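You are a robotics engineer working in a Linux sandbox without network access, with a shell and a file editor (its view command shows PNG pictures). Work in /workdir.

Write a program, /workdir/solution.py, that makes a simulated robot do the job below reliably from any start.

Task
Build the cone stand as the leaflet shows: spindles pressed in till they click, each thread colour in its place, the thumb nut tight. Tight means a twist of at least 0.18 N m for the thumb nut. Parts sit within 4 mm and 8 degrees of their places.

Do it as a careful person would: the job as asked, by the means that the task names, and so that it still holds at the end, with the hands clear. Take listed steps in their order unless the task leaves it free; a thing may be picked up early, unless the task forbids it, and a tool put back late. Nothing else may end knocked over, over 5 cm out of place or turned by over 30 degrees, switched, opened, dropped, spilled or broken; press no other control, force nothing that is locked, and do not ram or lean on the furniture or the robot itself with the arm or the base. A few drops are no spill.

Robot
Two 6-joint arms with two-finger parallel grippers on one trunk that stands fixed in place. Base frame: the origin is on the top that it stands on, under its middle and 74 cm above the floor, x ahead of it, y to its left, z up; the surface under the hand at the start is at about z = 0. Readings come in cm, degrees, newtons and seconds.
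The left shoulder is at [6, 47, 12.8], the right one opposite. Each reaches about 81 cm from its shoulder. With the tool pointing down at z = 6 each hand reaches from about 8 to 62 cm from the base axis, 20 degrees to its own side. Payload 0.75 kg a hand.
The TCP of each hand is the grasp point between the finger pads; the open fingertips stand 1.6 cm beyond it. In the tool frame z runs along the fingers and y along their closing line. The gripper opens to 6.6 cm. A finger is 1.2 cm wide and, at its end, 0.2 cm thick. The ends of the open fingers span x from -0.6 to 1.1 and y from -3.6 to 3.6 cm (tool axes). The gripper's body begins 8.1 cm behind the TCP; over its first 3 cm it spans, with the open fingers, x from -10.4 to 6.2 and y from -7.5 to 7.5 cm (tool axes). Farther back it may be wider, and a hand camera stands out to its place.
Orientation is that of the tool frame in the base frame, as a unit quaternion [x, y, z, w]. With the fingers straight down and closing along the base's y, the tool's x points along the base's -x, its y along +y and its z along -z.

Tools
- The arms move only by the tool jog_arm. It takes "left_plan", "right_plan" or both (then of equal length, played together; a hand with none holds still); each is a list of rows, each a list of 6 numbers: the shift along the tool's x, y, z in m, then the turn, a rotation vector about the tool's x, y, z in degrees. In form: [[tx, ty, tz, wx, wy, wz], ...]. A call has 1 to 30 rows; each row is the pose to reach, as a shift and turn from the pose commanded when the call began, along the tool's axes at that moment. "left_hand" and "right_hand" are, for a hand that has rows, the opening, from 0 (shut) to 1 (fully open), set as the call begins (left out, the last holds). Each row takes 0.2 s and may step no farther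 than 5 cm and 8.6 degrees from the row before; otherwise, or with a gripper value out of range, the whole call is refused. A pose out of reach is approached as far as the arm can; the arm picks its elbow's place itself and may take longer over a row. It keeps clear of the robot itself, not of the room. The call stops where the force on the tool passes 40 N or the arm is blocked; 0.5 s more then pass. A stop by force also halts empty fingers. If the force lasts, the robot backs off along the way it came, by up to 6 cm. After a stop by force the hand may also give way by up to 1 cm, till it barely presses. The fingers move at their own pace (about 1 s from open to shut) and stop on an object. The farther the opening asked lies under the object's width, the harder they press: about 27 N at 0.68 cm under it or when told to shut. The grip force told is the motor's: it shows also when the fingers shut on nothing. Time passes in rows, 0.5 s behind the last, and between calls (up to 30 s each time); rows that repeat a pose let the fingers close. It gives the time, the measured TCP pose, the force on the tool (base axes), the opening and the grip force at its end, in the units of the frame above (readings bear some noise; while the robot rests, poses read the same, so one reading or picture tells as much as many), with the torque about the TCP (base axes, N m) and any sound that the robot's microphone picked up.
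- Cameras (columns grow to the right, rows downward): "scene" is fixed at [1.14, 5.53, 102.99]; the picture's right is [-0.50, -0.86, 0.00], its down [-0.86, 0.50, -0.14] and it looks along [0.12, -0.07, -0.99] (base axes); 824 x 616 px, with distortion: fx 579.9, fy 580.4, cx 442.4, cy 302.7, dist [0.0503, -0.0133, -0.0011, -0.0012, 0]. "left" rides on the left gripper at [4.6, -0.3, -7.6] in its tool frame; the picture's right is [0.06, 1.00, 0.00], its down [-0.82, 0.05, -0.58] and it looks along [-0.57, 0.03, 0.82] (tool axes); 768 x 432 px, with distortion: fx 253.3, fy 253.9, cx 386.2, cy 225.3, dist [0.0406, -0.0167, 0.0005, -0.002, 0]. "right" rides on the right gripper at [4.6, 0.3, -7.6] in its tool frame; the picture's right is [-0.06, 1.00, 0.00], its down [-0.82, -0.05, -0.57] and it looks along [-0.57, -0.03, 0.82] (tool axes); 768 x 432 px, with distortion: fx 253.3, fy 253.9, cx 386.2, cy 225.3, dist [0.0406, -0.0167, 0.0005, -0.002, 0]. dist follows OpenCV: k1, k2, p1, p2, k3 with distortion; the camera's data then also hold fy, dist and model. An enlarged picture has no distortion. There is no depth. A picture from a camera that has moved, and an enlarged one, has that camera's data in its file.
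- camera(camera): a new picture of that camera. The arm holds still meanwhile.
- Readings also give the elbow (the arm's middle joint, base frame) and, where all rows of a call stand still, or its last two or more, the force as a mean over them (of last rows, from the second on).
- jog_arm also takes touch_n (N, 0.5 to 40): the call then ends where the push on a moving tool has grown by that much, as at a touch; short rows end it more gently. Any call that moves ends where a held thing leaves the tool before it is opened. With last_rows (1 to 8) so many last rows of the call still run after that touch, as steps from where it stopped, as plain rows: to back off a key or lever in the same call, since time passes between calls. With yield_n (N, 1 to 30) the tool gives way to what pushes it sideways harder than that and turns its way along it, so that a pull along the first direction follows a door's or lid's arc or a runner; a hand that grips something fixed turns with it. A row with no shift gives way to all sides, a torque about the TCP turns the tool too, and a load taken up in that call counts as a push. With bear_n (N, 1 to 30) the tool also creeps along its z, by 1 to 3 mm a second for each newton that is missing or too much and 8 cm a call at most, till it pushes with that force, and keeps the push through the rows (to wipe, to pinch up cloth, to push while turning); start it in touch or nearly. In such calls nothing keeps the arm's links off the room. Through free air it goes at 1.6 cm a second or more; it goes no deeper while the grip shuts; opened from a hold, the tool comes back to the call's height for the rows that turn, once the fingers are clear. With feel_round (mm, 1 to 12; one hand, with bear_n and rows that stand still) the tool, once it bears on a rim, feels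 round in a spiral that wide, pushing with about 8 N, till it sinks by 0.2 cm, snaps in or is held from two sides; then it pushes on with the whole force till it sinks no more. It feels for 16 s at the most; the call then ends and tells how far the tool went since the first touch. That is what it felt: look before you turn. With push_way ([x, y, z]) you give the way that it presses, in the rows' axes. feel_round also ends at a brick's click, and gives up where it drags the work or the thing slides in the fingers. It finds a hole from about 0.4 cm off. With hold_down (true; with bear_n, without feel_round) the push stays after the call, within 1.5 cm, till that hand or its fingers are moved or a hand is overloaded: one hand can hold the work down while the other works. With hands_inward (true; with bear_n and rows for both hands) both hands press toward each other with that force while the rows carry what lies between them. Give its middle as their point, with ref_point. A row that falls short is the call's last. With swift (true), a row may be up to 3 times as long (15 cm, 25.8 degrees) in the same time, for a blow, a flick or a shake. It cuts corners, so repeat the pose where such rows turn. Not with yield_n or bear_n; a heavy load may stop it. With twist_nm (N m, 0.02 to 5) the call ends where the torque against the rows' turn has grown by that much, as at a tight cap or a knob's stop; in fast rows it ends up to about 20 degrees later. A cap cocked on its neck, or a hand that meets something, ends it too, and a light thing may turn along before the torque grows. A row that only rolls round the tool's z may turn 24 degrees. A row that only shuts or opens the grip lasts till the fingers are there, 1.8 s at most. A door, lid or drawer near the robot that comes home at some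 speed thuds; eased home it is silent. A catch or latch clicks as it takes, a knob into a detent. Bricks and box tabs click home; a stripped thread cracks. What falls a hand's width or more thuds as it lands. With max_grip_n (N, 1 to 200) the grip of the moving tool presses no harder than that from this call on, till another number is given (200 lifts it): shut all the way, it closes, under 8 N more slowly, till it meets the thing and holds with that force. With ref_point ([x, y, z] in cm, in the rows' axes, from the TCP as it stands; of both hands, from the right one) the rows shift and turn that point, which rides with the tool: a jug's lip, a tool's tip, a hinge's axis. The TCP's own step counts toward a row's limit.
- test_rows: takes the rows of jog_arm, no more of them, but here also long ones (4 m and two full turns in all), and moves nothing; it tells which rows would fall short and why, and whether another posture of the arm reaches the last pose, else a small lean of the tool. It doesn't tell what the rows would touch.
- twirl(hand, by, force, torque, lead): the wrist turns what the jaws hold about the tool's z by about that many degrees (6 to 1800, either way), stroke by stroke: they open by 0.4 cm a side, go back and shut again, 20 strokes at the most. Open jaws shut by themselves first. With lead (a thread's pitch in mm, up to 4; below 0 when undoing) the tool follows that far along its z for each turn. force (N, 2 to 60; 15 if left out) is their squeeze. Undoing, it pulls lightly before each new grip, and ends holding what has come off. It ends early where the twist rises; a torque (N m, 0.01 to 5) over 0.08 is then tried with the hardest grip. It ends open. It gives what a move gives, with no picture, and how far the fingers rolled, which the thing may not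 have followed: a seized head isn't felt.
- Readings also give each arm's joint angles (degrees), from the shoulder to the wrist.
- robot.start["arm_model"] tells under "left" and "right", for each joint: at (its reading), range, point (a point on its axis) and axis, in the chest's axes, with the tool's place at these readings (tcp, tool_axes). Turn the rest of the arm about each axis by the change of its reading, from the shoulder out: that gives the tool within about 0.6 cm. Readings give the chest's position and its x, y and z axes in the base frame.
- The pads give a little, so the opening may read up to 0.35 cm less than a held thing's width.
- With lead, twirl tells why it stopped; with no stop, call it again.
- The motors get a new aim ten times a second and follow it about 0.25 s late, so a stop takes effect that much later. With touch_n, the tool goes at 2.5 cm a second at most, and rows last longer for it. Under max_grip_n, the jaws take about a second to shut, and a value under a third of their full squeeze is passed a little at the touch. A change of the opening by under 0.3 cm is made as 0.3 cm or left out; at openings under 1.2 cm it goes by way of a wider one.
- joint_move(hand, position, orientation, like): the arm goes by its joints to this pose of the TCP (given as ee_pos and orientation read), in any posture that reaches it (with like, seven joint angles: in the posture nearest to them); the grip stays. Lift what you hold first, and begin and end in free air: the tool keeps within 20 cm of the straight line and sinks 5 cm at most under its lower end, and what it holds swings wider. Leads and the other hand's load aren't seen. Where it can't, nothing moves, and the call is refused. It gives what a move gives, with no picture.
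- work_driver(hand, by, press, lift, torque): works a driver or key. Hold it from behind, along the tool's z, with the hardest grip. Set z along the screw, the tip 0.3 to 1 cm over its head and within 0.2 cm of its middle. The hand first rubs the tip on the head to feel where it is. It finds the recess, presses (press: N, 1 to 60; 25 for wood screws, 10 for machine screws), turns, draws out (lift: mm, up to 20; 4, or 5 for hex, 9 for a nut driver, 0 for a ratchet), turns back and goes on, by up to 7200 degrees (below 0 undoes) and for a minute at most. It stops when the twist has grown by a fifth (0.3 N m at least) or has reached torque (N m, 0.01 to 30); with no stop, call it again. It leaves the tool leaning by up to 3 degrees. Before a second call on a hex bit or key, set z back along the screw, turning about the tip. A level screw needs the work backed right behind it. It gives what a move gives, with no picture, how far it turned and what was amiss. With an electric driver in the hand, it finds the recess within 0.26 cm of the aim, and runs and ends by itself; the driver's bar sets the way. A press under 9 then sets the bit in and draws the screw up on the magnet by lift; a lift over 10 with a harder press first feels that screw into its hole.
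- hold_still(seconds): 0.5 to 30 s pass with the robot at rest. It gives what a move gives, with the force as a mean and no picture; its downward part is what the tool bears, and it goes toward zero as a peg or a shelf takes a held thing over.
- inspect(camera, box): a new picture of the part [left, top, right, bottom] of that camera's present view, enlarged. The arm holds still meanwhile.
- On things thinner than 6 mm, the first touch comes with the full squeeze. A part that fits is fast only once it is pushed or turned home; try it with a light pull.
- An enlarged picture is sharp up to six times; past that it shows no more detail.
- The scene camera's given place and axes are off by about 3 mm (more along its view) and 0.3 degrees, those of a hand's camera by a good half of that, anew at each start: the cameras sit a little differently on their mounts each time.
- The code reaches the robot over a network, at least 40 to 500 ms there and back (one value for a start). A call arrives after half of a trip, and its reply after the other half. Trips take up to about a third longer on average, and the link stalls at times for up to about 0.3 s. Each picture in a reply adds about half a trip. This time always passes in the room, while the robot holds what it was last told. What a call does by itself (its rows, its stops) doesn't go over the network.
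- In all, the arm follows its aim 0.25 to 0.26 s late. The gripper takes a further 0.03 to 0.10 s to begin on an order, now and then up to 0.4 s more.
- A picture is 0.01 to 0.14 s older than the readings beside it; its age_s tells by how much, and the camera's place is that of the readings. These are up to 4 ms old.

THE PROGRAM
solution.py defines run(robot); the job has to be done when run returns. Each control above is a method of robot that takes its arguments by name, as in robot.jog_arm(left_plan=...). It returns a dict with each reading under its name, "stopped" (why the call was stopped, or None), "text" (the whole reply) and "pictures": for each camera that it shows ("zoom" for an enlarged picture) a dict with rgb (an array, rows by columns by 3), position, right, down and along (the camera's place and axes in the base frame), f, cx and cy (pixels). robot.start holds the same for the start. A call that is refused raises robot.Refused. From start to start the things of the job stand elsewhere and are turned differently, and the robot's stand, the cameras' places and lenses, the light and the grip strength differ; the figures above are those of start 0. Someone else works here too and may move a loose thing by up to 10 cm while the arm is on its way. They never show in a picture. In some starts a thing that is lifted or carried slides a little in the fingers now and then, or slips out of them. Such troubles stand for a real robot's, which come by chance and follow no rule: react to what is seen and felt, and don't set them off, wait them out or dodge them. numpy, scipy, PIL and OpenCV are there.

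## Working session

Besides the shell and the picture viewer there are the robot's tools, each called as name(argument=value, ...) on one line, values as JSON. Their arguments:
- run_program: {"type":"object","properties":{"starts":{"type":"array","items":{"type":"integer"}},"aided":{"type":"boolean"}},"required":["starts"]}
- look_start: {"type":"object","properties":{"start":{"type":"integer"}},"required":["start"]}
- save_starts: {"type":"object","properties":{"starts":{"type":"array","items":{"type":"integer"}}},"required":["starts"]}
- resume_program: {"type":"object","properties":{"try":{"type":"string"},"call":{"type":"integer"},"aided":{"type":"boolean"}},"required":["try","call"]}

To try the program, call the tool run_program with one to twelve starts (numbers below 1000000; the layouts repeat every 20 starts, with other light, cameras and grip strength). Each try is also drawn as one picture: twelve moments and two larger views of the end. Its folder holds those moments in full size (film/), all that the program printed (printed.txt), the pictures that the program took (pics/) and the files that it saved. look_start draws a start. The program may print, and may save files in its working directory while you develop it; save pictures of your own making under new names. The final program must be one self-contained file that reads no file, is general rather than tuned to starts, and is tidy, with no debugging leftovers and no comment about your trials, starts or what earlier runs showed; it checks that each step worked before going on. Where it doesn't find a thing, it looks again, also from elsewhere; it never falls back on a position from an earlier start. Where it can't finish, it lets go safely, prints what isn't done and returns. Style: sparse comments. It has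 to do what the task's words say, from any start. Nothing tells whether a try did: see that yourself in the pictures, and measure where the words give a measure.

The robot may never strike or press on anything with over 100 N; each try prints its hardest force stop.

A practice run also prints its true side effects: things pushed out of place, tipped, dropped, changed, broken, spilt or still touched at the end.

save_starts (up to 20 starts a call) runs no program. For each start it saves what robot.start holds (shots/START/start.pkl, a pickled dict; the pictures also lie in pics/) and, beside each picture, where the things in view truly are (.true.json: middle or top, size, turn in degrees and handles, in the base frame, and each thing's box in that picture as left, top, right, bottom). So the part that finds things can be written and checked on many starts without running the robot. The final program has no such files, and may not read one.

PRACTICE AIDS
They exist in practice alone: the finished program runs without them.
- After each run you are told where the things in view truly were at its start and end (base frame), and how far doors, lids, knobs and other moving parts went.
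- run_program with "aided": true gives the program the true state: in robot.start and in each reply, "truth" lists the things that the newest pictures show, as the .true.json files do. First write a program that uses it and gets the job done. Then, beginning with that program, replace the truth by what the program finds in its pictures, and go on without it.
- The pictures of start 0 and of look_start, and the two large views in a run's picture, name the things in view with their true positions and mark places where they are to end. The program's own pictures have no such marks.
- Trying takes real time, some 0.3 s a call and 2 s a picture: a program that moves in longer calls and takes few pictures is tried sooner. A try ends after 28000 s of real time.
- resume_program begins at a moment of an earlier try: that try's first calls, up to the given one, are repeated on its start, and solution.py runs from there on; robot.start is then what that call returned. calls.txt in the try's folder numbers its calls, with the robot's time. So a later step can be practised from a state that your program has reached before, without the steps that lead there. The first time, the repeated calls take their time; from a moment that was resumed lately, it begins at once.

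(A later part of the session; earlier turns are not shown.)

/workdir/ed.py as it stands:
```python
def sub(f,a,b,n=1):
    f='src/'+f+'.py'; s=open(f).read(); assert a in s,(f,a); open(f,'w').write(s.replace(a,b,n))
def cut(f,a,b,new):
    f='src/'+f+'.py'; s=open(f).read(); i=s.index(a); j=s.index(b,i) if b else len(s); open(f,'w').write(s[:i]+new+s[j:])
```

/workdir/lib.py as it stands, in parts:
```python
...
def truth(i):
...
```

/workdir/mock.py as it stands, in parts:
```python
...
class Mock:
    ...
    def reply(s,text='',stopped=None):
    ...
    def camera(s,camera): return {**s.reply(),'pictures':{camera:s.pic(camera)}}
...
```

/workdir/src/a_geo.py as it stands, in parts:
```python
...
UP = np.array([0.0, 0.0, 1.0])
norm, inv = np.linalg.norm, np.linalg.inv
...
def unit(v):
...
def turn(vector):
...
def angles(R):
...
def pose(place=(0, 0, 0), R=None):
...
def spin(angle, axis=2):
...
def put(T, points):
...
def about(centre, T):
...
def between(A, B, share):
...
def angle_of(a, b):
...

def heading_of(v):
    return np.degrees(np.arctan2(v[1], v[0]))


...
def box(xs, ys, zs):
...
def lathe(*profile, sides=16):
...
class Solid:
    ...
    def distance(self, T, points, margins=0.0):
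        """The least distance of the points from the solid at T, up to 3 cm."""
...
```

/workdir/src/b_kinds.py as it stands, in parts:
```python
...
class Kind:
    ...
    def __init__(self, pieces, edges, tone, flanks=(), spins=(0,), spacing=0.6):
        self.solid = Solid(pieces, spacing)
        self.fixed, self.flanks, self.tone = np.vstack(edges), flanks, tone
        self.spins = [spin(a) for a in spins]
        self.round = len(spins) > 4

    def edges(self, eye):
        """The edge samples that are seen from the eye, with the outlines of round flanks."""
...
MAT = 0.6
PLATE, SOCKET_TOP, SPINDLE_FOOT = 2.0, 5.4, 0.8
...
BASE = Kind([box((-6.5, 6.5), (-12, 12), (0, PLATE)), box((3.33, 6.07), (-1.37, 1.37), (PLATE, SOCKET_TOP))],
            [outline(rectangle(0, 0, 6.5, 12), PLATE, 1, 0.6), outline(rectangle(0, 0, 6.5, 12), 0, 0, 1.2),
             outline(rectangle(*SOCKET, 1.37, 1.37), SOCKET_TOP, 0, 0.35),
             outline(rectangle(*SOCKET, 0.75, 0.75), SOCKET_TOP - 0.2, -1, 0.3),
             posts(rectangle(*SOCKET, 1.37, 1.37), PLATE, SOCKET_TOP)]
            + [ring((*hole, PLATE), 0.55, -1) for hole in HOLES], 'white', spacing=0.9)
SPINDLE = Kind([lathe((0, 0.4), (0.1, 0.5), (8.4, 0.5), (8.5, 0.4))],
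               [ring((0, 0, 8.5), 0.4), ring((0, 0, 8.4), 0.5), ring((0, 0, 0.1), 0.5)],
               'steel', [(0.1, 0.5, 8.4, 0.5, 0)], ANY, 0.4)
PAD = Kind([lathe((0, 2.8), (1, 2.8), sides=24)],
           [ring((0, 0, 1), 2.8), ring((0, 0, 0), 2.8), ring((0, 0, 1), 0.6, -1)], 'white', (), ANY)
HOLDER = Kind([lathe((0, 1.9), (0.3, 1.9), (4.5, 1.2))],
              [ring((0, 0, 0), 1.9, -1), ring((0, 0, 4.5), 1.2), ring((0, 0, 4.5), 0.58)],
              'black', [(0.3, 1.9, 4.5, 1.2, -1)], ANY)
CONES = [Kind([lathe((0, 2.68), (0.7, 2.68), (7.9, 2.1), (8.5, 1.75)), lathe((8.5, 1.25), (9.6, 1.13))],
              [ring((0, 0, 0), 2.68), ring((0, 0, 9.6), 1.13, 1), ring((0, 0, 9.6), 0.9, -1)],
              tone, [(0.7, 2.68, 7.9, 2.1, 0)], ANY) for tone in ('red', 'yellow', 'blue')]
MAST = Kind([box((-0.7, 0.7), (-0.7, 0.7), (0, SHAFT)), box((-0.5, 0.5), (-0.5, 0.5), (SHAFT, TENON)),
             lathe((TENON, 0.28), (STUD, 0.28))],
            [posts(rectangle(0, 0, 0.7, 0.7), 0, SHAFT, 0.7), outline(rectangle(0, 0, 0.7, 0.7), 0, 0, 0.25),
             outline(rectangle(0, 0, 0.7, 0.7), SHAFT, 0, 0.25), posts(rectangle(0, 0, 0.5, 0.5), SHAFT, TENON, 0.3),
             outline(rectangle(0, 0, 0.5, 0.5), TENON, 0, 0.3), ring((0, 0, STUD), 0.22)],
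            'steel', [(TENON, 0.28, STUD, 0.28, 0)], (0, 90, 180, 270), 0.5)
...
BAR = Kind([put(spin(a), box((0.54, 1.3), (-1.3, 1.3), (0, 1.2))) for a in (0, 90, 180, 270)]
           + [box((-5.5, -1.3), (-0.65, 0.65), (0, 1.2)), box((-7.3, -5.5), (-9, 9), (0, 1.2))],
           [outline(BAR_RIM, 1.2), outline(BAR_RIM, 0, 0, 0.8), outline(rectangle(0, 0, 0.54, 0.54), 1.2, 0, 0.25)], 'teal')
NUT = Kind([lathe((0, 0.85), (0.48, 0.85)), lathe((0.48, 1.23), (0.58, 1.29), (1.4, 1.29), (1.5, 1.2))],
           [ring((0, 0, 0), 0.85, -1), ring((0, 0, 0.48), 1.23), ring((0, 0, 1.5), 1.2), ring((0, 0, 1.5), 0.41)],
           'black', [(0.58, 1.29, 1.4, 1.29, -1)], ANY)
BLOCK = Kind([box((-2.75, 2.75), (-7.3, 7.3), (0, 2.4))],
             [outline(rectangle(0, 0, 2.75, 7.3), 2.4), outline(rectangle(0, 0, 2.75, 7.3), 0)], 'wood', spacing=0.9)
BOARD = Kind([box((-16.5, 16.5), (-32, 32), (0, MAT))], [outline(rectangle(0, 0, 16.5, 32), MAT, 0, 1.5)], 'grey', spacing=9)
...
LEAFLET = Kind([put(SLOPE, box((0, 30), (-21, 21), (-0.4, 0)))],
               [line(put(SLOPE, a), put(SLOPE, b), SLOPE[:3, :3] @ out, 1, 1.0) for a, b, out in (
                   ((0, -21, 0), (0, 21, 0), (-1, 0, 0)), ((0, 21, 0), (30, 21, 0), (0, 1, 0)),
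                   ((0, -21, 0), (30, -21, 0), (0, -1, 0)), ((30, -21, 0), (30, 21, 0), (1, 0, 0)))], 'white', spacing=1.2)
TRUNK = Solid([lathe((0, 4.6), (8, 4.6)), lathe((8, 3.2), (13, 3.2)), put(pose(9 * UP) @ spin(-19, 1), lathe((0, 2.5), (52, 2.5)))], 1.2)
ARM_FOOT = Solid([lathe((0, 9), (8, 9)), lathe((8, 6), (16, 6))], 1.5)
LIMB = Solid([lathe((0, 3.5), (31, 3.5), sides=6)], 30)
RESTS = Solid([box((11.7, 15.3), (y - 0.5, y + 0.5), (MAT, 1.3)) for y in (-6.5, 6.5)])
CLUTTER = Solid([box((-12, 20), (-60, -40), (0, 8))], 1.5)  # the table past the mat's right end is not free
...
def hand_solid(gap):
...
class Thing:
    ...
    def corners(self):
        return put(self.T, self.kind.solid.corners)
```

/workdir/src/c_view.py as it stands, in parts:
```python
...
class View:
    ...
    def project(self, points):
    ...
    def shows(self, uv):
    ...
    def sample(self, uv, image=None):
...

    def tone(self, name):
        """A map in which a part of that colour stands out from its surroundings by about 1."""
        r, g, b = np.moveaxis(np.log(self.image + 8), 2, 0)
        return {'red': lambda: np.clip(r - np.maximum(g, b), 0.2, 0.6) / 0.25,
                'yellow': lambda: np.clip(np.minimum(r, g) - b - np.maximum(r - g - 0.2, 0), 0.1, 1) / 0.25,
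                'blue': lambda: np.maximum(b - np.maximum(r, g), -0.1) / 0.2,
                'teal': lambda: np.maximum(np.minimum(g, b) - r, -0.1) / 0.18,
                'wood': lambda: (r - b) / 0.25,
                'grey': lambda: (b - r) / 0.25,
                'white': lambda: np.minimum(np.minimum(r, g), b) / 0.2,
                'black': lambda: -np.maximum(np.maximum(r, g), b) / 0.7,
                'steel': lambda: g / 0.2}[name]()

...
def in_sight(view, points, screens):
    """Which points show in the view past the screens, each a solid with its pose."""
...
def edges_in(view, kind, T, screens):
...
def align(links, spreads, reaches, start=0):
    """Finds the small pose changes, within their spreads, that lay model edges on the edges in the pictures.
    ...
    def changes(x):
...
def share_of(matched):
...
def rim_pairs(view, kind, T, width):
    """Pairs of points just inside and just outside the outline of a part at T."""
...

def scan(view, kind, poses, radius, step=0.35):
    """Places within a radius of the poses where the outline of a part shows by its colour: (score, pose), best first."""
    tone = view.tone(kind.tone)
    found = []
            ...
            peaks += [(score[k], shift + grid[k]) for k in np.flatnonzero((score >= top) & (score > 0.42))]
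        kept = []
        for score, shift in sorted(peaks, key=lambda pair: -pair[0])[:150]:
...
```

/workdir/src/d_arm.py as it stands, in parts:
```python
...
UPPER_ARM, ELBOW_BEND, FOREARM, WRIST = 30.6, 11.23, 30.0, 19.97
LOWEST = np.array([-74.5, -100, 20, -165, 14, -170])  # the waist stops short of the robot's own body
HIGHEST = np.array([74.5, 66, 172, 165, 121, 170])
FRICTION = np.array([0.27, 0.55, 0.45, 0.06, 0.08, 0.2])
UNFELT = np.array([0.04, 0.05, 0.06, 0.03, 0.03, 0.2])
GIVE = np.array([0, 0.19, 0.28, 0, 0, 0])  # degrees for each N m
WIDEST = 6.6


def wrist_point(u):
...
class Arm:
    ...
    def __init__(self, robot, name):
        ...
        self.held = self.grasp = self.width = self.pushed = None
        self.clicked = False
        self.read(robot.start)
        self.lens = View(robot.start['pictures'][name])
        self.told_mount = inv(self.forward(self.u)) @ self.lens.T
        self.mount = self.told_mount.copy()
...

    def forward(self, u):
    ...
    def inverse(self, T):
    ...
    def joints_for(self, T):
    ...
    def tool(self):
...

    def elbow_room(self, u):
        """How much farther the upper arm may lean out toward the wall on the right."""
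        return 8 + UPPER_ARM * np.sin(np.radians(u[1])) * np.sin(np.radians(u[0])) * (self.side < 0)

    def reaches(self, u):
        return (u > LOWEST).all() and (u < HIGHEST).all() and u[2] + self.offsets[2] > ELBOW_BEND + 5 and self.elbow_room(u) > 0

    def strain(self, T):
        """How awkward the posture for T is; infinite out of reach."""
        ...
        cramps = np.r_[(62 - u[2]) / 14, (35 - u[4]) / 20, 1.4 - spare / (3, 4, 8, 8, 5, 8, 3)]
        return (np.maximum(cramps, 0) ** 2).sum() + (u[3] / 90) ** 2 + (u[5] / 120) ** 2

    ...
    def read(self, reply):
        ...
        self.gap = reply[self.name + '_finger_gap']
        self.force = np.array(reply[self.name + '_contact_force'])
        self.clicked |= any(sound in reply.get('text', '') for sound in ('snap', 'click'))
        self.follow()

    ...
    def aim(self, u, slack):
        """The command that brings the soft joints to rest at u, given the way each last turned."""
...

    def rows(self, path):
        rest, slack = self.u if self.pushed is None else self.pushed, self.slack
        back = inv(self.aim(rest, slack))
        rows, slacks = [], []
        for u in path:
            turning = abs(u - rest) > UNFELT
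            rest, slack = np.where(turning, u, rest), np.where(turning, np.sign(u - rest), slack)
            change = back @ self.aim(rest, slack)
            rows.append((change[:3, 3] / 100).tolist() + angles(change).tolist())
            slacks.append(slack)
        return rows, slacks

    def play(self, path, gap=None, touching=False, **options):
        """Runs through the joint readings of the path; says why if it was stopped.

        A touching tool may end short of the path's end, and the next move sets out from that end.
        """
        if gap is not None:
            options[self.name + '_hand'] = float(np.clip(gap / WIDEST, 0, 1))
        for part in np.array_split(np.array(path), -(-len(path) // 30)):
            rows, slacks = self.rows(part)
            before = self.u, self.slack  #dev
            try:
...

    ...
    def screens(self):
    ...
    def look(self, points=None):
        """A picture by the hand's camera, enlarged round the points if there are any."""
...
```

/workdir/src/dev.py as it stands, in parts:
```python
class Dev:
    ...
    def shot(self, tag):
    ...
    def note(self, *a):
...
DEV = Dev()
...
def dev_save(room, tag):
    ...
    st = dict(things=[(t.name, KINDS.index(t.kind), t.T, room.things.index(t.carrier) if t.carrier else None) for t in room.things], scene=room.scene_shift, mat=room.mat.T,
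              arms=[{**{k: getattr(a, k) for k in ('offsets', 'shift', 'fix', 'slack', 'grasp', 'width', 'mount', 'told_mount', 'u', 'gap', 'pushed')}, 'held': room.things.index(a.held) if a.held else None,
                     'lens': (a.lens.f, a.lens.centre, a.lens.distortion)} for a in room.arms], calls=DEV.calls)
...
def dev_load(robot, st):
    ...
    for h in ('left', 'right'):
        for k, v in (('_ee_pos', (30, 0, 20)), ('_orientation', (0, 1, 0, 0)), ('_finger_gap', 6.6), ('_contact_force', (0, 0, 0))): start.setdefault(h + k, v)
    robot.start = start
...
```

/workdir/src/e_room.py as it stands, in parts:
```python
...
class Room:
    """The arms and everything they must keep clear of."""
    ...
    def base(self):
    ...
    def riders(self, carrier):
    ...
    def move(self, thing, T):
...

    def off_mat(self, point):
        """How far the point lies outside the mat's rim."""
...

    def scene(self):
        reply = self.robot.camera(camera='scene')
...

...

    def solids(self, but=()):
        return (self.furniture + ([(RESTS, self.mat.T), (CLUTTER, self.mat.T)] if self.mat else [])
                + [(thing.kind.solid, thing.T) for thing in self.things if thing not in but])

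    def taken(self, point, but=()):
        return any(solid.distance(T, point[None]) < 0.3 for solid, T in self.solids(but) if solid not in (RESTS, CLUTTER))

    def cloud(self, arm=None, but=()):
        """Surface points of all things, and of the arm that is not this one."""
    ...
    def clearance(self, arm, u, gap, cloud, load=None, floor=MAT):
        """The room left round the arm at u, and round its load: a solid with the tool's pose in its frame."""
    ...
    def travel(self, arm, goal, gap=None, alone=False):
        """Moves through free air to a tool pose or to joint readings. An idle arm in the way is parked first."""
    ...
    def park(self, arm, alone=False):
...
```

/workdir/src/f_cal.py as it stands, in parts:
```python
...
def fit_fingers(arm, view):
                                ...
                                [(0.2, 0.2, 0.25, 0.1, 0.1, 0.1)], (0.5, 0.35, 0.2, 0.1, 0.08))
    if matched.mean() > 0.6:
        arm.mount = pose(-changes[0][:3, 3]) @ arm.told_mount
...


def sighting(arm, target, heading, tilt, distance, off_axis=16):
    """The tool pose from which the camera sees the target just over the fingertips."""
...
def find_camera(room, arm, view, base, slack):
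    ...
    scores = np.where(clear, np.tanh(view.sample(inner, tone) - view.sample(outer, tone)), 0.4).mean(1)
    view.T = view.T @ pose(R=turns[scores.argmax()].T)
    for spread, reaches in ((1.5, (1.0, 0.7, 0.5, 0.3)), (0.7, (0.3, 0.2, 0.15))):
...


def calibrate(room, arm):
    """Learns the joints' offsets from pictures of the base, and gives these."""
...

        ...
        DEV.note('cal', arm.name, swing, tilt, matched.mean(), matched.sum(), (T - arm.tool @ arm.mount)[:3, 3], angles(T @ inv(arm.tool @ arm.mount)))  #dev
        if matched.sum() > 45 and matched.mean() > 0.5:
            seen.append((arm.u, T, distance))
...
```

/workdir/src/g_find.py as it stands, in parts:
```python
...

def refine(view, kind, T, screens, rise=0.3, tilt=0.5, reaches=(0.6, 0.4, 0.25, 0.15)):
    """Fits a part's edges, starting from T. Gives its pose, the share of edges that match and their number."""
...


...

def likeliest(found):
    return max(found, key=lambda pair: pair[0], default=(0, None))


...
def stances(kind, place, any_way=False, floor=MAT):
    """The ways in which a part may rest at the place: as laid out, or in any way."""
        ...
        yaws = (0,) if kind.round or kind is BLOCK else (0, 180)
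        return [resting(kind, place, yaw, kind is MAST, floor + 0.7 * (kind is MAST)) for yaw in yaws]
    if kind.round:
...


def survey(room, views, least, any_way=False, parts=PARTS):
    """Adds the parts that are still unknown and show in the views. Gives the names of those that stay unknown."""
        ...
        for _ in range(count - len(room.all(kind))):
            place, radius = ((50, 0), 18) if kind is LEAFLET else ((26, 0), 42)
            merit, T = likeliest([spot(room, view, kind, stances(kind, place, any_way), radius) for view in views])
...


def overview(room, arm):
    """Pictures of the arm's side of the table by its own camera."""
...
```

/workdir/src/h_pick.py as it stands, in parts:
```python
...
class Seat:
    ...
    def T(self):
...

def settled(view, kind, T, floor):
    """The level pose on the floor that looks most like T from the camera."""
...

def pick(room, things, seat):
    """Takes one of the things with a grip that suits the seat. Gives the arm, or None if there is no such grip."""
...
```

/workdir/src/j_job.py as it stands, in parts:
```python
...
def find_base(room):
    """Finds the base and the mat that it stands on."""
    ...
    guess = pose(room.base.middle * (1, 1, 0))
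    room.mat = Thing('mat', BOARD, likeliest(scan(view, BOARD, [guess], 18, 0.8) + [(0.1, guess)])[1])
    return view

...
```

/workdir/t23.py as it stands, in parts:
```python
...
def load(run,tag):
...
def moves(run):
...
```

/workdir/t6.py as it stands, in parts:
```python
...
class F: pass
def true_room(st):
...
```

```bash
cd /workdir; cat > /tmp/e1.py <<'E'
from ed import *
# ---- arms
sub('d_arm',"[-74.5, -100","[-76, -100"); sub('d_arm',"[74.5, 66","[76, 66")
sub('d_arm',"""        self.clicked = False
""","""        self.clicked = False
        self.leeway = 6.3 if name == 'right' else 40  # how far the upper arm may lean out toward the wall on the right
        self.failures = []  # postures at which something went wrong
""")
cut('d_arm',"    def elbow_room","    def reaches","""    def elbow_room(self, u):
        return self.leeway + UPPER_ARM * np.sin(np.radians(u + self.offsets)[:2]).prod()

""")
sub('d_arm',"""        return (np.maximum(cramps, 0) ** 2).sum() + (u[3] / 90) ** 2 + (u[5] / 120) ** 2""",
"""        failed = sum(abs(u - other).max() < 12 for other in self.failures)
        return (np.maximum(cramps, 0) ** 2).sum() + (u[3] / 90) ** 2 + (u[5] / 120) ** 2 + 3 * failed""")
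sub('d_arm',"""        self.force = np.array(reply[self.name + '_contact_force'])
""","""        self.force, self.squeeze = np.array(reply[self.name + '_contact_force']), reply[self.name + '_grasp_force']
""")
cut('d_arm',"    def rows(","    def play(",'''    def rows(self, path):
        """Rows for as much of the path as one call takes, and the way each joint has last turned at its postures."""
        rest, slack = self.u if self.pushed is None else self.pushed, self.slack
        back = inv(self.aim(rest, slack))
        poses, slacks = [np.eye(4)], []
        for u in path:
            turning = abs(u - rest) > UNFELT
            rest, slack = np.where(turning, u, rest), np.where(turning, np.sign(u - rest), slack)
            A, B = poses[-1], back @ self.aim(rest, slack)
            count = int(max(norm((B - A)[:3, 3]) / 4.9, norm(angles(inv(A) @ B)) / 8.5)) + 1
            if len(poses) + count > 31:
                break
            poses += [between(A, B, (k + 1) / count) for k in range(count)]
            slacks.append(slack)
        return [(T[:3, 3] / 100).tolist() + angles(T).tolist() for T in poses[1:]], slacks

''')
sub('d_arm',"""        for part in np.array_split(np.array(path), -(-len(path) // 30)):
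            rows, slacks = self.rows(part)
""","""        while len(path):
            rows, slacks = self.rows(path)
            part, path = np.split(np.array(path), [len(slacks)])
""")
sub('dev',"('_contact_force', (0, 0, 0)))","('_contact_force', (0, 0, 0)), ('_grasp_force', 0))")
sub('dev',"'u', 'gap', 'pushed')}","'u', 'gap', 'pushed', 'leeway')}")
# ---- room
sub('b_kinds',"lathe((8, 6), (16, 6))","lathe((8, 7.5), (18, 7.5))")
cut('e_room',"    def off_mat","    def scene",'''    def floors(self, point):
        """The heights of what a part over the point may rest on: the mat, the bare table or the base."""
        off_mat, off_base = self.mat.beyond(point).max(), self.base.beyond(point).max()
        return [MAT] * (off_mat < 1 and off_base > -1) + [0] * (off_mat > 0.5) + [MAT + PLATE] * (off_base < 0.5)

''')
sub('b_kinds',"""        return put(self.T, self.kind.solid.corners)
""",'''        return put(self.T, self.kind.solid.corners)

    def beyond(self, points):
        """How far the points lie outside the rim, along x and along y."""
        return abs(put(inv(self.T), points)[..., :2]) - self.kind.solid.high[:2]
''')
cut('e_room',"    def solids","    def taken",'''    def solids(self, but=()):
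        solids = self.furniture + [(thing.kind.solid, thing.T) for thing in self.things if thing not in but]
        if self.mat:
            invaded = CLUTTER.distance(self.mat.T, np.array([thing.middle for thing in self.things])) < 3
            solids += [(RESTS, self.mat.T)] + [(CLUTTER, self.mat.T)] * (not invaded)
        return solids

''')
# ---- calibration
cut('f_cal',"    view.T = view.T @ pose(R=turns[scores","def calibrate",'''    start, best = view.T, (view.T, np.zeros(1, bool))
    for _ in range(4):
        R = turns[scores.argmax()]
        scores[norm(turns - R, axis=(1, 2)) < 0.08] = -1
        view.T = start @ pose(R=R.T)
        for spread, reaches in ((1.5, (1.0, 0.7, 0.5, 0.3)), (0.7, (0.3, 0.2, 0.15))):
            M = inv(view.T) @ base.T
            edges = edges_in(view, BASE, base.T, room.screens([base, arm]))
            changes, (matched,) = align([(view, edges, lambda D: inv(D[0]) @ M)], [spread * np.repeat((1, 3), 3)], reaches)
            view.T = view.T @ changes[0]
        if share_of([matched]) > share_of([best[1]]):
            best = view.T, matched
        if share_of([best[1]]) > 0.7:
            break
    view.T = best[0]
    return best


''')
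sub('f_cal',"matched.mean() > 0.5:","matched.mean() > 0.6:")
sub('b_kinds',"# ---------------------------------------------------------------- XX","",0) if 0 else None
E
python3 /tmp/e1.py; grep -n "off_mat" src/*.py; cat > t25.py <<'E'
# recorded pictures of a run with the room as it then was
from t23 import *
import os,re
from dev import load as pic
NAMES={'cone stand base':BASE,'foam pad':PAD,'cone holder':HOLDER,'thread cone':CONES[0],'steel spindle':SPINDLE,'thumb nut':NUT,'square mast':MAST,'thread guide bar':BAR}
def frames(run,want=None):
    d='/workdir/runs/'+run; os.chdir('/workdir'); M=moves(run); cs=sorted(M)
    calls=[int(l.split()[0]) for l in open(d+'/calls.txt') if l.split()[0].isdigit() and l.split()[3] in('camera','inspect')]
    files=sorted((f for f in os.listdir(d+'/pics') if f.endswith('png') and not f.startswith('000')),key=lambda f:int(f.split('_')[0]))
    S=sorted((pickle.load(open(d+'/'+f,'rb'))['calls'],f[6:-4]) for f in os.listdir(d) if f.startswith('state_'))
    for c,f in zip(calls,files):
        if c<S[0][0] or want and not want(c,f): continue
        os.chdir('/workdir'); room=load(run,[t for k,t in S if k<=c][-1]); r=M[max(k for k in cs if k<c)][-1]
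        for a in room.arms: a.read(r); a.fix=np.eye(4)
        v=View(pic(d+'/pics/'+f)); arm=None
        if 'scene' in f: v.T=pose(room.scene_shift)@v.T
        else:
            arm=min(room.arms,key=lambda a:norm((a.forward(a.u)@a.told_mount-v.T)[:3,3])); arm.u=arm.inverse(v.T@inv(arm.told_mount))
            v.T,v.mount,v.hand=arm.tool@arm.mount,arm.mount,hand_solid(round(arm.gap,1))
        nxt=[k for k in cs if k>c]; tr=M[nxt[0]][-1].get('truth',[]) if nxt else []
        os.chdir('/tmp/w'); yield c,f,room,arm,v,tr
E
python3 - <<E
from t25 import *
for c,f,room,arm,v,tr in frames('020_start103',lambda c,f:322<c<342):
    uv=v.project(np.array([37.8,-5.9,3.1])); print(c,f,uv.round(),v.shows(uv),len(tr))
E
```

```text
src/e_room.py:60:        off_mat, off_base = self.mat.beyond(point).max(), self.base.beyond(point).max()
src/e_room.py:61:        return [MAT] * (off_mat < 1 and off_base > -1) + [0] * (off_mat > 0.5) + [MAT + PLATE] * (off_base < 0.5)
src/g_find.py:26:        return np.clip(0.02 * (room.off_mat(middle) - 4), 0, 0.15) + 0.08 * missed
src/h_pick.py:198:            on_rim = abs(room.off_mat(T[:3, 3])) < kind.solid.high[1] + 1.5
323 361_zoom.png [374. 198.] True 16
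324 362_left.png [388. 220.] True 16
325 363_zoom.png [376. 197.] True 16
328 367_zoom.png [359. -31.] False 16
329 368_left.png [388. 221.] True 16
332 371_scene.png [415. 328.] True 16
333 372_scene.png [415. 328.] True 16
335 374_zoom.png [ 85. 561.] False 16
337 376_zoom.png [-60. 539.] False 16
338 377_left.png [163. 262.] True 16
340 379_scene.png [415. 328.] True 16
341 380_scene.png [415. 328.] True 16
```

```bash
cd /workdir; R=runs/020_start103/pics; python3 - <<E
import cv2,numpy as np
R='$R/'
a=cv2.resize(cv2.imread(R+'371_scene.png')[250:400,300:567],(768,432),interpolation=cv2.INTER_CUBIC)
cv2.imwrite('/tmp/m.png',np.vstack([np.hstack([a,cv2.imread(R+'362_left.png')]),np.hstack([cv2.imread(R+'363_zoom.png'),cv2.imread(R+'377_left.png')])]))
E
```

```text
Traceback (most recent call last):
  File "<stdin>", line 4, in <module>
ValueError: all the input array dimensions except for the concatenation axis must match exactly, but along dimension 0, the array at index 0 has size 435 and the array at index 1 has size 432
```

View /tmp/m.png

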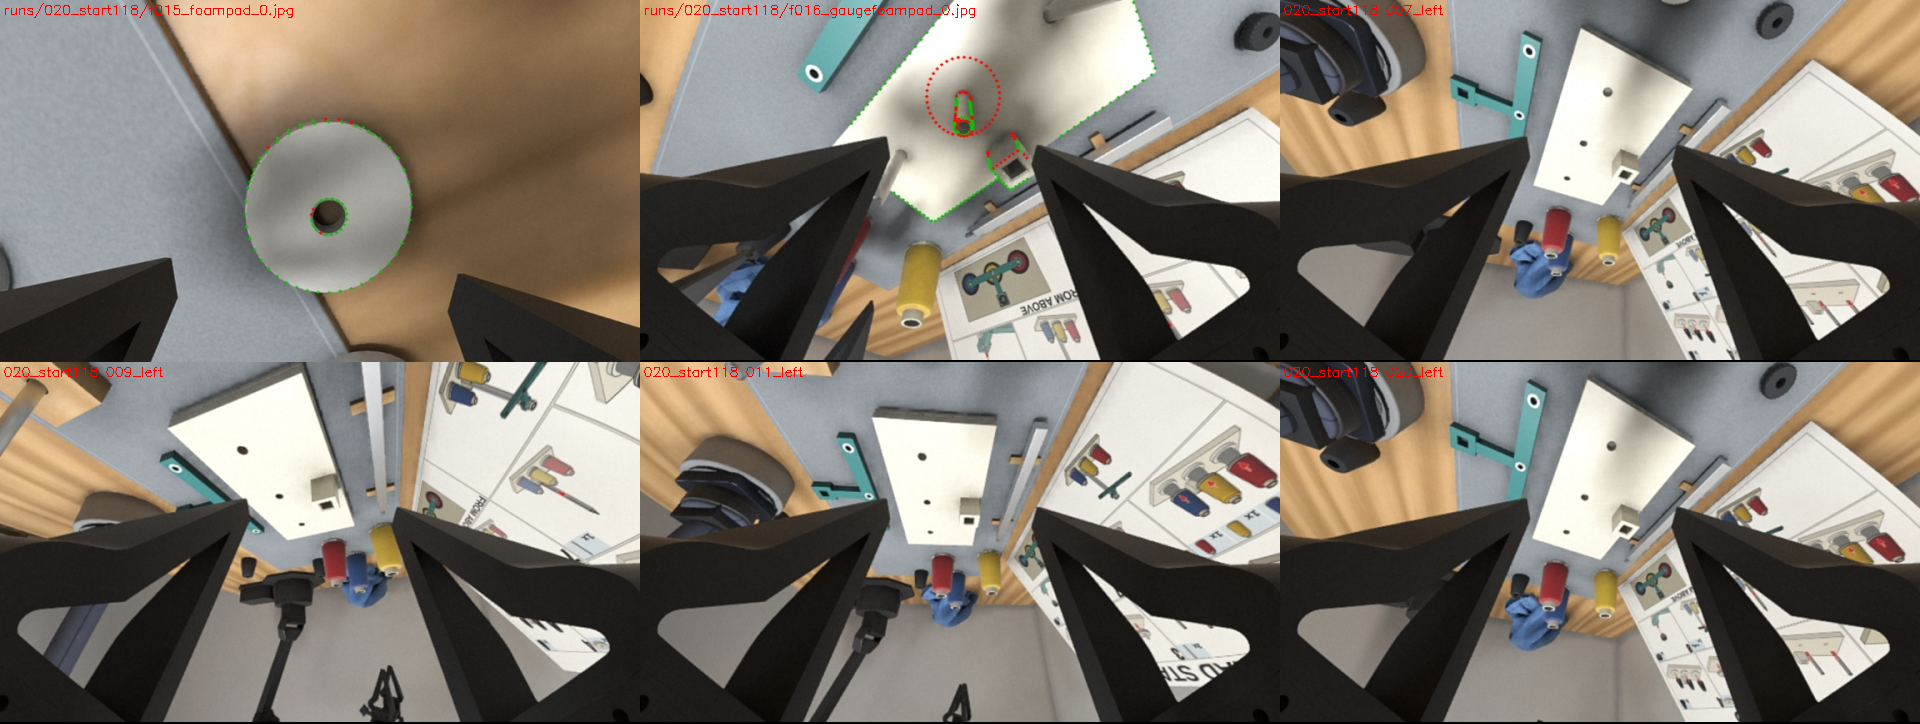

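```bash
cd /workdir; R=runs/020_start103/pics; python3 -c "
import cv2
cv2.imwrite('/tmp/a.png',cv2.resize(cv2.imread('$R/371_scene.png')[250:400,300:567],(768,432),interpolation=cv2.INTER_CUBIC))"; python3 mont.py /tmp/m.png 2 640 /tmp/a.png $R/362_left.png $R/363_zoom.png $R/377_left.png
```

```text
(no output)
```

View /tmp/m.png

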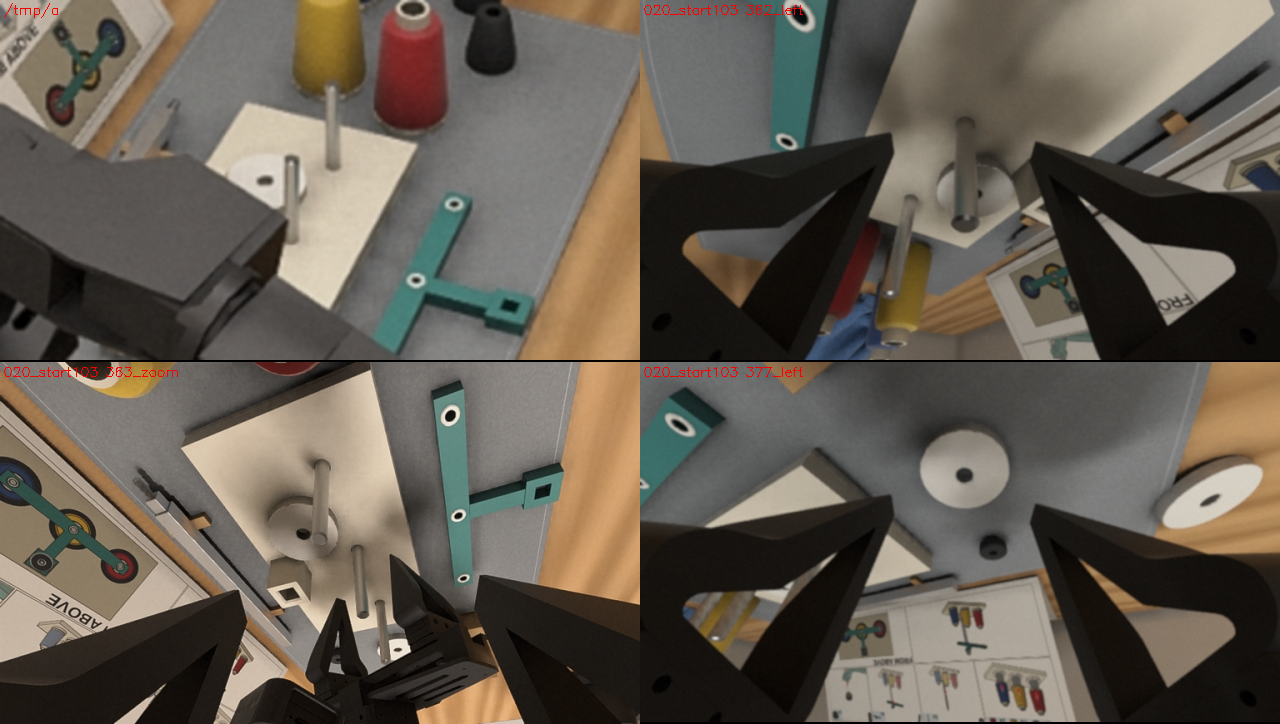

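```bash
cd /workdir; cat > /tmp/e2.py <<'E'
from ed import *
sub('c_view',"""    def tone(self, name):
""","""    @lru_cache(8)
    def tone(self, name):
""")
sub('c_view',"""                'grey': lambda: (b - r) / 0.25,
""","""                'grey': lambda: (b - r) / 0.25,
                'bluish': lambda: (b - r) / 0.06,
""")
cut('c_view',"def scan(","        kept = []",'''def outline_scores(view, kind, T, shifts, width, screens=None):
    """How well the outline of a part at T shows by its colour, for each shift."""
    tone = view.tone('bluish' if kind is PAD and T[2, 3] > PLATE else kind.tone)
    pairs = rim_pairs(view, kind, T, width)
    if len(pairs[0]) < 6:
        return np.zeros(len(shifts))
    inner, outer = (view.project(points + shifts[:, None]) for points in pairs)
    contrast = view.sample(inner, tone) - view.sample(outer, tone)
    contrast = np.tanh(1.3 * np.maximum(abs(contrast) if kind.tone == 'steel' else contrast, -0.3))
    clear = view.shows(inner) & view.shows(outer) & (not screens or in_sight(view, pairs[0], screens))
    return np.where(clear, contrast, 0.3).mean(1)


def scan(view, kind, poses, radius, step=0.35):
    """Places within a radius of the poses where the outline of a part shows by its colour: (score, pose), best first."""
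    found = []
    for T in poses:
        cells = max(1, int(min(radius, 0.06 * norm(T[:3, 3] - view.T[:3, 3])) / step))
        grid = step * box(range(-cells, cells + 1), range(-cells, cells + 1), (0,))
        pitch = (2 * cells + 1) * step
        tiles = range(-round(radius / pitch - 0.01), round(radius / pitch - 0.01) + 1)
        peaks = []
        for shift in pitch * box(tiles, tiles, (0,)):
            tile = pose(shift) @ T
            if view.shows(view.project(put(tile, kind.solid.corners))).any():
                score = outline_scores(view, kind, tile, grid, max(step, 0.3))
                top = cv2.dilate(score.reshape(2 * cells + 1, -1), np.ones((5, 5))).ravel()
                peaks += [(score[k], shift + grid[k]) for k in np.flatnonzero((score >= top) & (score > 0.42))]
''')
cut('g_find',"def refine(","def likeliest",'''def footings(room, view, kind, T, floor):
    """The poses that look like T in the view and in which the part would rest. The floor is for parts that stay put."""
    middle, upright = put(T, kind.solid.middle), T[2, 2] > 0.8
    if upright or not kind.round:
        axis = T[:3, abs(T[2, :3]).argmax()]
        T = about(middle, tipped(axis * np.sign(axis[2]), UP)) @ T

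    def lowered(T, height):
        ray = middle - view.T[:3, 3]
        return pose(ray * (height - put(T, kind.solid.corners)[:, 2].min()) / ray[2]) @ T

    if kind in (BASE, LEAFLET, BLOCK) or kind is SPINDLE and upright:
        return [lowered(T, floor)]
    if kind is MAST:
        return [lowered(T, height) for height in (MAT, RESTS.high[2])]
    found = [lowered(T, height) for height in (MAT, 0, MAT + PLATE)
             if height in room.floors(put(lowered(T, height), kind.solid.middle))]
    place, radius = put(lowered(T, MAT / 2), kind.solid.middle), kind.solid.high[0]
    beyond = room.mat.beyond(place)
    for side in np.flatnonzero((beyond > -0.6) & (beyond.max() < radius + 2)) if upright and kind.round else ():
        outward = room.mat.T[:3, side] * np.sign(room.mat.T[:3, side] @ (place - room.mat.middle))
        run = radius + np.clip(beyond[side] - 0.2 * kind.solid.middle[2], 0, radius)
        found.append(lowered(about(middle, tipped(UP, UP + outward * MAT / run)) @ T, 0))
    return found


def refine(view, kind, T, screens, rise=0.3, tilt=0.5, reaches=(0.6, 0.4, 0.25, 0.15)):
    """Fits a part's edges, starting from T. Gives the share of them that match and its pose."""
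    middle = put(T, kind.solid.middle)
    changes, matched = align([(view, edges_in(view, kind, T, screens), lambda D: inv(view.T) @ about(middle, D[0]) @ T)],
                             [(0.6, 0.6, rise, tilt, tilt, 0.01 if kind.round and T[2, 2] > 0.9 else 5)], reaches)
    return share_of(matched), about(middle, changes[0]) @ T


def visible(view, kind, T, screens):
    return in_sight(view, put(T, kind.fixed[::3, :3]), screens).mean()


def spot(room, view, kind, poses, radius, but=()):
    """The likeliest part of that kind round the poses that is not known yet: its merit and its pose."""
    screens, floor = room.screens(but), put(poses[0], kind.solid.corners)[:, 2].min()
    step = 0.6 if norm(kind.solid.high - kind.solid.low) > 16 and kind is not MAST else 0.35

    def doubt(T):
        middle = put(T, kind.solid.middle)
        missed = sum(other is kind and norm(place - middle) < 2.5 for other, place in room.misses)
        return np.clip(0.012 * (room.mat.beyond(middle).max() - 5) if room.mat else 0, 0, 0.15) + 0.08 * missed

    def appraised(T):
        share, T = refine(view, kind, T, screens, *((0.05, 0.1) if kind is SPINDLE else (0.25, 2.5 if kind.round else 0.1)))
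        return (share + outline_scores(view, kind, T, np.zeros((1, 3)), step, screens)[0]) / 2 - doubt(T), T

    found = []
    scanned = sorted(scan(view, kind, poses, radius, step)[:400], key=lambda pair: 2 * doubt(pair[1]) - pair[0])
    for T in poses * (radius < 5) + [T for _, T in scanned]:
        if len(found) == 6:
            break
        if not room.taken(put(T, kind.solid.middle), but) and visible(view, kind, T, screens) > 0.4:
            options = [appraised(F) for F in footings(room, view, kind, T, floor) if not room.taken(put(F, kind.solid.middle), but)]
            found += [likeliest(options)] if options else []
    DEV.cands = np.array([f[0] for f in sorted(found, key=lambda pair: -pair[0])])  #dev
    for merit, T in sorted(found, key=lambda pair: -pair[0])[:2]:
        if 0.45 < merit < 0.8:
            found += [appraised(pose(shift) @ T) for shift in lathe((0, 2 * step), sides=4)]
    return likeliest(found)


''')
sub('a_geo',"def heading_of",'''def tipped(a, b):
    """The least turn that takes the direction a to b."""
    return pose(R=turn(unit(np.cross(a, b)) * angle_of(a, b)))


def heading_of''')
sub('g_find',"floor + 0.7 * (kind is MAST))","RESTS.high[2] if kind is MAST else floor)")
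sub('g_find',"((26, 0), 42)","((26, 0), 44)")
cut('g_find',"def overview",None,'''def overview(room, arm, first=()):
    """Pictures of the first places and of the arm's side of the table by its own camera."""
    for target in [*first, *(np.array([x, y * arm.side, 0]) for x, y in ((32, 24), (12, 22), (38, 5)))]:
        poses = [sighting(arm, target, heading, tilt, 32) for heading in range(0, 360, 20) for tilt in (0, 15, 30, 45)]
        cloud = room.cloud(arm)
        for T in sorted(poses, key=lambda T: arm.strain(T) + T[2, 2] * 4)[:12]:
            if arm.strain(T) < 9 and room.clearance(arm, arm.joints_for(T), WIDEST, cloud) > 2:
                with suppress(Trouble):
                    room.travel(arm, T, WIDEST)
                yield arm.look()
                break


def refresh(room, view):
    """Follows the loose things that have been moved, as far as the view shows them."""
    held = [arm.held for arm in room.arms]
    for thing in room.things:
        kind, screens = thing.kind, room.screens([thing])
        if thing.carrier or thing in held or kind is LEAFLET or visible(view, kind, thing.T, screens) < 0.5:
            continue
        if refine(view, kind, thing.T, screens, reaches=(0.6, 0.4, 0.25))[0] > 0.5:
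            continue
        poses = [about(thing.middle, spin(angle)) @ thing.T for angle in range(-30, 31, 6)]
        if kind.round and thing.T[2, 2] > 0.9:
            poses = stances(kind, thing.middle)
        merit, T = spot(room, view, kind, poses, 12, [thing] + room.riders(thing))
        DEV.note('refresh', thing.name, merit, T is not None and (T - thing.T)[:3, 3])  #dev
        if merit > 0.75 and norm(put(T, kind.solid.middle) - thing.middle) > 1.5:
            room.move(thing, T)


def looks_round(room, place):
    """Pictures of the table: by the scene camera with the arms out of the way, then by the free hands' cameras."""
    for arm in room.arms:
        room.park(arm)
    yield room.scene()
    for arm in sorted(room.arms, key=lambda arm: norm(arm.shoulder - place)):
        if not arm.held:
            yield from overview(room, arm, [place])
            room.park(arm)


def look_again(room, thing):
    """Finds a thing that has been moved or has fallen: the pose on which the views agree best."""
    kind, own = thing.kind, [thing] + room.riders(thing)
    searches = [([thing.T], 2), (stances(kind, room.mat.middle), 46), (stances(kind, thing.middle, True), 14)]
    if kind.round:
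        searches += [(stances(kind, room.base.middle, True, MAT + PLATE), 12)]
    views, guesses = [], []
    for view in looks_round(room, thing.middle):
        refresh(room, view)
        screens = room.screens(own)
        for T, merits in guesses:
            if visible(view, kind, T, screens) > 0.6:
                merits.append(spot(room, view, kind, [T], 1.5, own)[0])
        for poses, radius in searches + [(stances(kind, room.mat.middle, True), 44)] * (not views):
            merit, T = spot(room, view, kind, poses, radius, own)
            DEV.note('again', thing.name, radius, len(poses), DEV.cands, merit, merit and put(T, kind.solid.middle), merit and T[:3, 2])  #dev
            if merit > 0.55:
                guesses.append((T, [merit] + [spot(room, other, kind, [T], 1.5, own)[0] for other, hiding in views
                                              if visible(other, kind, T, hiding) > 0.6]))
            if merit > 0.85:
                break
        views.append((view, screens))
        rating, T = likeliest([((sum(merits) + max(merits) + 0.4) / (len(merits) + 2), T) for T, merits in guesses])
        DEV.note('rating', rating, rating and put(T, kind.solid.middle))  #dev
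        if rating > 0.7:
            break
    if rating > 0.55 and (kind is not BASE or norm((T - thing.T)[:2]) > 1.5):
        room.move(thing, T)


''')
cut('h_pick',"def settled","def pick(",'''def sight(room, view, thing, radius):
    """The pose within the radius in which the thing matches the view best, and the share of its edges that do."""
    kind, screens, reaches = thing.kind, room.screens([thing]), (0.4, 0.25, 0.12, 0.08)
    found = []
    for guess in [thing.T] + [thing.T @ kind.flip] * (kind is MAST):
        merit, seen = spot(room, view, kind, [guess], radius, [thing])
        if merit > 0.4:
            for T in footings(room, view, kind, seen, thing.corners[:, 2].min()):
                aslant = 0.8 < T[2, 2] < 0.999
                found.append(refine(view, kind, T, screens, 0.05 if kind in (SPINDLE, MAST) else 0.2, 3 if aslant else 0.1, reaches))
            share, T = refine(view, kind, seen, screens, 0.4, 8, reaches)
            found += [(share - 0.15, T)] * (kind is not SPINDLE)
            DEV.cands = np.array([merit] + [f[0] for f in found])  #dev
    return likeliest(found)


def locate(room, arm, thing):
    """Finds the thing again with the hand's camera; whether it did."""
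    near = (thing.corners[:, None] + box((-2.5, 2.5), (-2.5, 2.5), (0,))).reshape(-1, 3)
    for radius, points in ((4 if thing.kind is MAST else 2.5, near), (13, None)):
        view = arm.look(points)
        share, T = sight(room, view, thing, radius)
        if share: DEV.note('locate', thing.name, DEV.cands, 'moved', (T - thing.T)[:3, 3], 'z', T[2, 3], 'tilt', angle_of(T[:3, 2], UP)); refine(view, thing.kind, T, room.screens([thing]), 0.01, 0.01, (0.08,)); DEV.shot(thing.name)  #dev
        if share > 0.5:
            thing.T = T
            return True
    room.misses.append((thing.kind, thing.middle))
    thing.carrier = None
    return False


''')
sub('b_kinds',"""        self.round = len(spins) > 4
""","""        self.round = len(spins) > 4
        self.flip = about(self.solid.middle, spin(180, 0))
""")
sub('j_job',"""    room.mat = Thing('mat', BOARD, likeliest(scan(view, BOARD, [guess], 18, 0.8) + [(0.1, guess)])[1])
""","""    guess = likeliest(scan(view, BOARD, [guess], 18, 0.8) + [(0.1, guess)])[1]
    room.mat = Thing('mat', BOARD, refine(view, BOARD, guess, room.screens(), 0.01, 0.01, (1.2, 0.8, 0.5, 0.3))[1])
    room.arms[1].leeway += np.clip(1.5 - room.mat.middle[1], 0, 4)  # the farther the mat lies toward the wall, the farther that is
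""")
sub('j_job',"room.arms[1].leeway += np.clip(","room.arms[1].leeway = LEEWAY + np.clip(")
sub('d_arm',"self.leeway = 6.3 if name == 'right' else 40  # how far the upper arm may lean out toward the wall on the right","self.leeway = LEEWAY if name == 'right' else 40")
sub('d_arm',"WIDEST = 6.6\n","WIDEST = 6.6\nLEEWAY = 6.3  # how far the upper arm may lean out toward the wall on the right\n")
E
python3 /tmp/e2.py; cat > t21.py <<'E'
# offline: survey of the start pictures (or of a run's parked picture)
from t6 import *
from dev import load as pic
for a in sys.argv[1:]:
    st=int(a.split('start')[-1]); os.chdir('/workdir'); tr=true_room(st); TT=truth(st); f=F(); f.start=pickle.load(open(f'/workdir/shots/{st}/start.pkl','rb')); room=Room(f); p=f.start['pictures']['scene']
    if 'start' in a:
        p=pic('runs/%s/pics/'%a+sorted(x for x in os.listdir('runs/%s/pics'%a) if 'scene.png' in x)[1])
        for arm in room.arms: arm.u=arm.home
    os.chdir('/tmp/w'); room.travel=lambda *a:None; room.scene=lambda:View(p); t0=time.time()
    try: v=find_base(room)
    except Trouble as e: print(st,e); continue
    d0=(room.base.middle-tr.base.middle)
    o='%d base %s %.0f mat %s %.1f'%(st,d0[:2].round(1),norm(angles(room.base.T@inv(tr.base.T))),(room.mat.middle-d0)[:2].round(1),heading_of(room.mat.T[:3,0]))
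    for least in (.8,.62):
        n=len(room.things); miss=survey(room,[v],least)
        for t in room.things[n:]:
            if t.kind in (LEAFLET,BLOCK,SPINDLE): continue
            u=min((u for u in TT if u['name'].split()[-1]==t.name.split()[-1]),key=lambda u:norm(t.middle-u['centre'])); d=t.middle-d0-u['centre']; ti=angle_of(t.T[:3,2],UP)
            if norm(d[:2])>1.2: o+=' WRONG %s %.1f'%(t.name,norm(d))
            elif t.kind.round and (u['tilt']%180>3 or ti>4): o+=' %s %.0f/%d'%(t.name[-4:],ti,u['tilt'])
        o+=' | miss '+','.join(m.split()[0] if 'cone' in m and 'holder' not in m else m.split()[-1] for m in miss)
    print(o,'%.0fs'%(time.time()-t0),flush=True)
E
(python3 t21.py 100 101 102 103 104 105 106 107 108 109 020_start111 020_start107 > /tmp/a.txt 2>&1 &  python3 t21.py 110 111 112 113 114 115 116 117 118 119 020_start101 020_start103 > /tmp/b.txt 2>&1; wait); cat /tmp/a.txt /tmp/b.txt
```

```text
Traceback (most recent call last):
  File "/workdir/t21.py", line 15, in <module>
    n=len(room.things); miss=survey(room,[v],least)
                             ~~~~~~^^^^^^^^^^^^^^^^
  File "/workdir/src/g_find.py", line 108, in survey
    merit, T = likeliest([spot(room, view, kind, stances(kind, place, any_way), radius) for view in views])
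                          ~~~~^^^^^^^^^^^^^^^^^^^^^^^^^^^^^^^^^^^^^^^^^^^^^^^^^^^^^^^^^
  File "/workdir/src/g_find.py", line 71, in spot
    options = [appraised(F) for F in footings(room, view, kind, T, floor) if not room.taken(put(F, kind.solid.middle), but)]
                                     ~~~~~~~~^^^^^^^^^^^^^^^^^^^^^^^^^^^^
  File "/workdir/src/g_find.py", line 29, in footings
    if height in room.floors(put(lowered(T, height), kind.solid.middle))]
                 ~~~~~~~~~~~^^^^^^^^^^^^^^^^^^^^^^^^^^^^^^^^^^^^^^^^^^^^
  File "/workdir/src/e_room.py", line 61, in floors
    return [MAT] * (off_mat < 1 and off_base > -1) + [0] * (off_mat > 0.5) + [MAT + PLATE] * (off_base < 0.5)
           ~~~~~~^~~~~~~~~~~~~~~~~~~~~~~~~~~~~~~~~
TypeError: can't multiply sequence by non-int of type 'numpy.bool'
Traceback (most recent call last):
  File "/workdir/t21.py", line 15, in <module>
    n=len(room.things); miss=survey(room,[v],least)
                             ~~~~~~^^^^^^^^^^^^^^^^
  File "/workdir/src/g_find.py", line 108, in survey
    merit, T = likeliest([spot(room, view, kind, stances(kind, place, any_way), radius) for view in views])
                          ~~~~^^^^^^^^^^^^^^^^^^^^^^^^^^^^^^^^^^^^^^^^^^^^^^^^^^^^^^^^^
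  File "/workdir/src/g_find.py", line 71, in spot
    options = [appraised(F) for F in footings(room, view, kind, T, floor) if not room.taken(put(F, kind.solid.middle), but)]
                                     ~~~~~~~~^^^^^^^^^^^^^^^^^^^^^^^^^^^^
  File "/workdir/src/g_find.py", line 29, in footings
    if height in room.floors(put(lowered(T, height), kind.solid.middle))]
                 ~~~~~~~~~~~^^^^^^^^^^^^^^^^^^^^^^^^^^^^^^^^^^^^^^^^^^^^
  File "/workdir/src/e_room.py", line 61, in floors
    return [MAT] * (off_mat < 1 and off_base > -1) + [0] * (off_mat > 0.5) + [MAT + PLATE] * (off_base < 0.5)
           ~~~~~~^~~~~~~~~~~~~~~~~~~~~~~~~~~~~~~~~
TypeError: can't multiply sequence by non-int of type 'numpy.bool'
```

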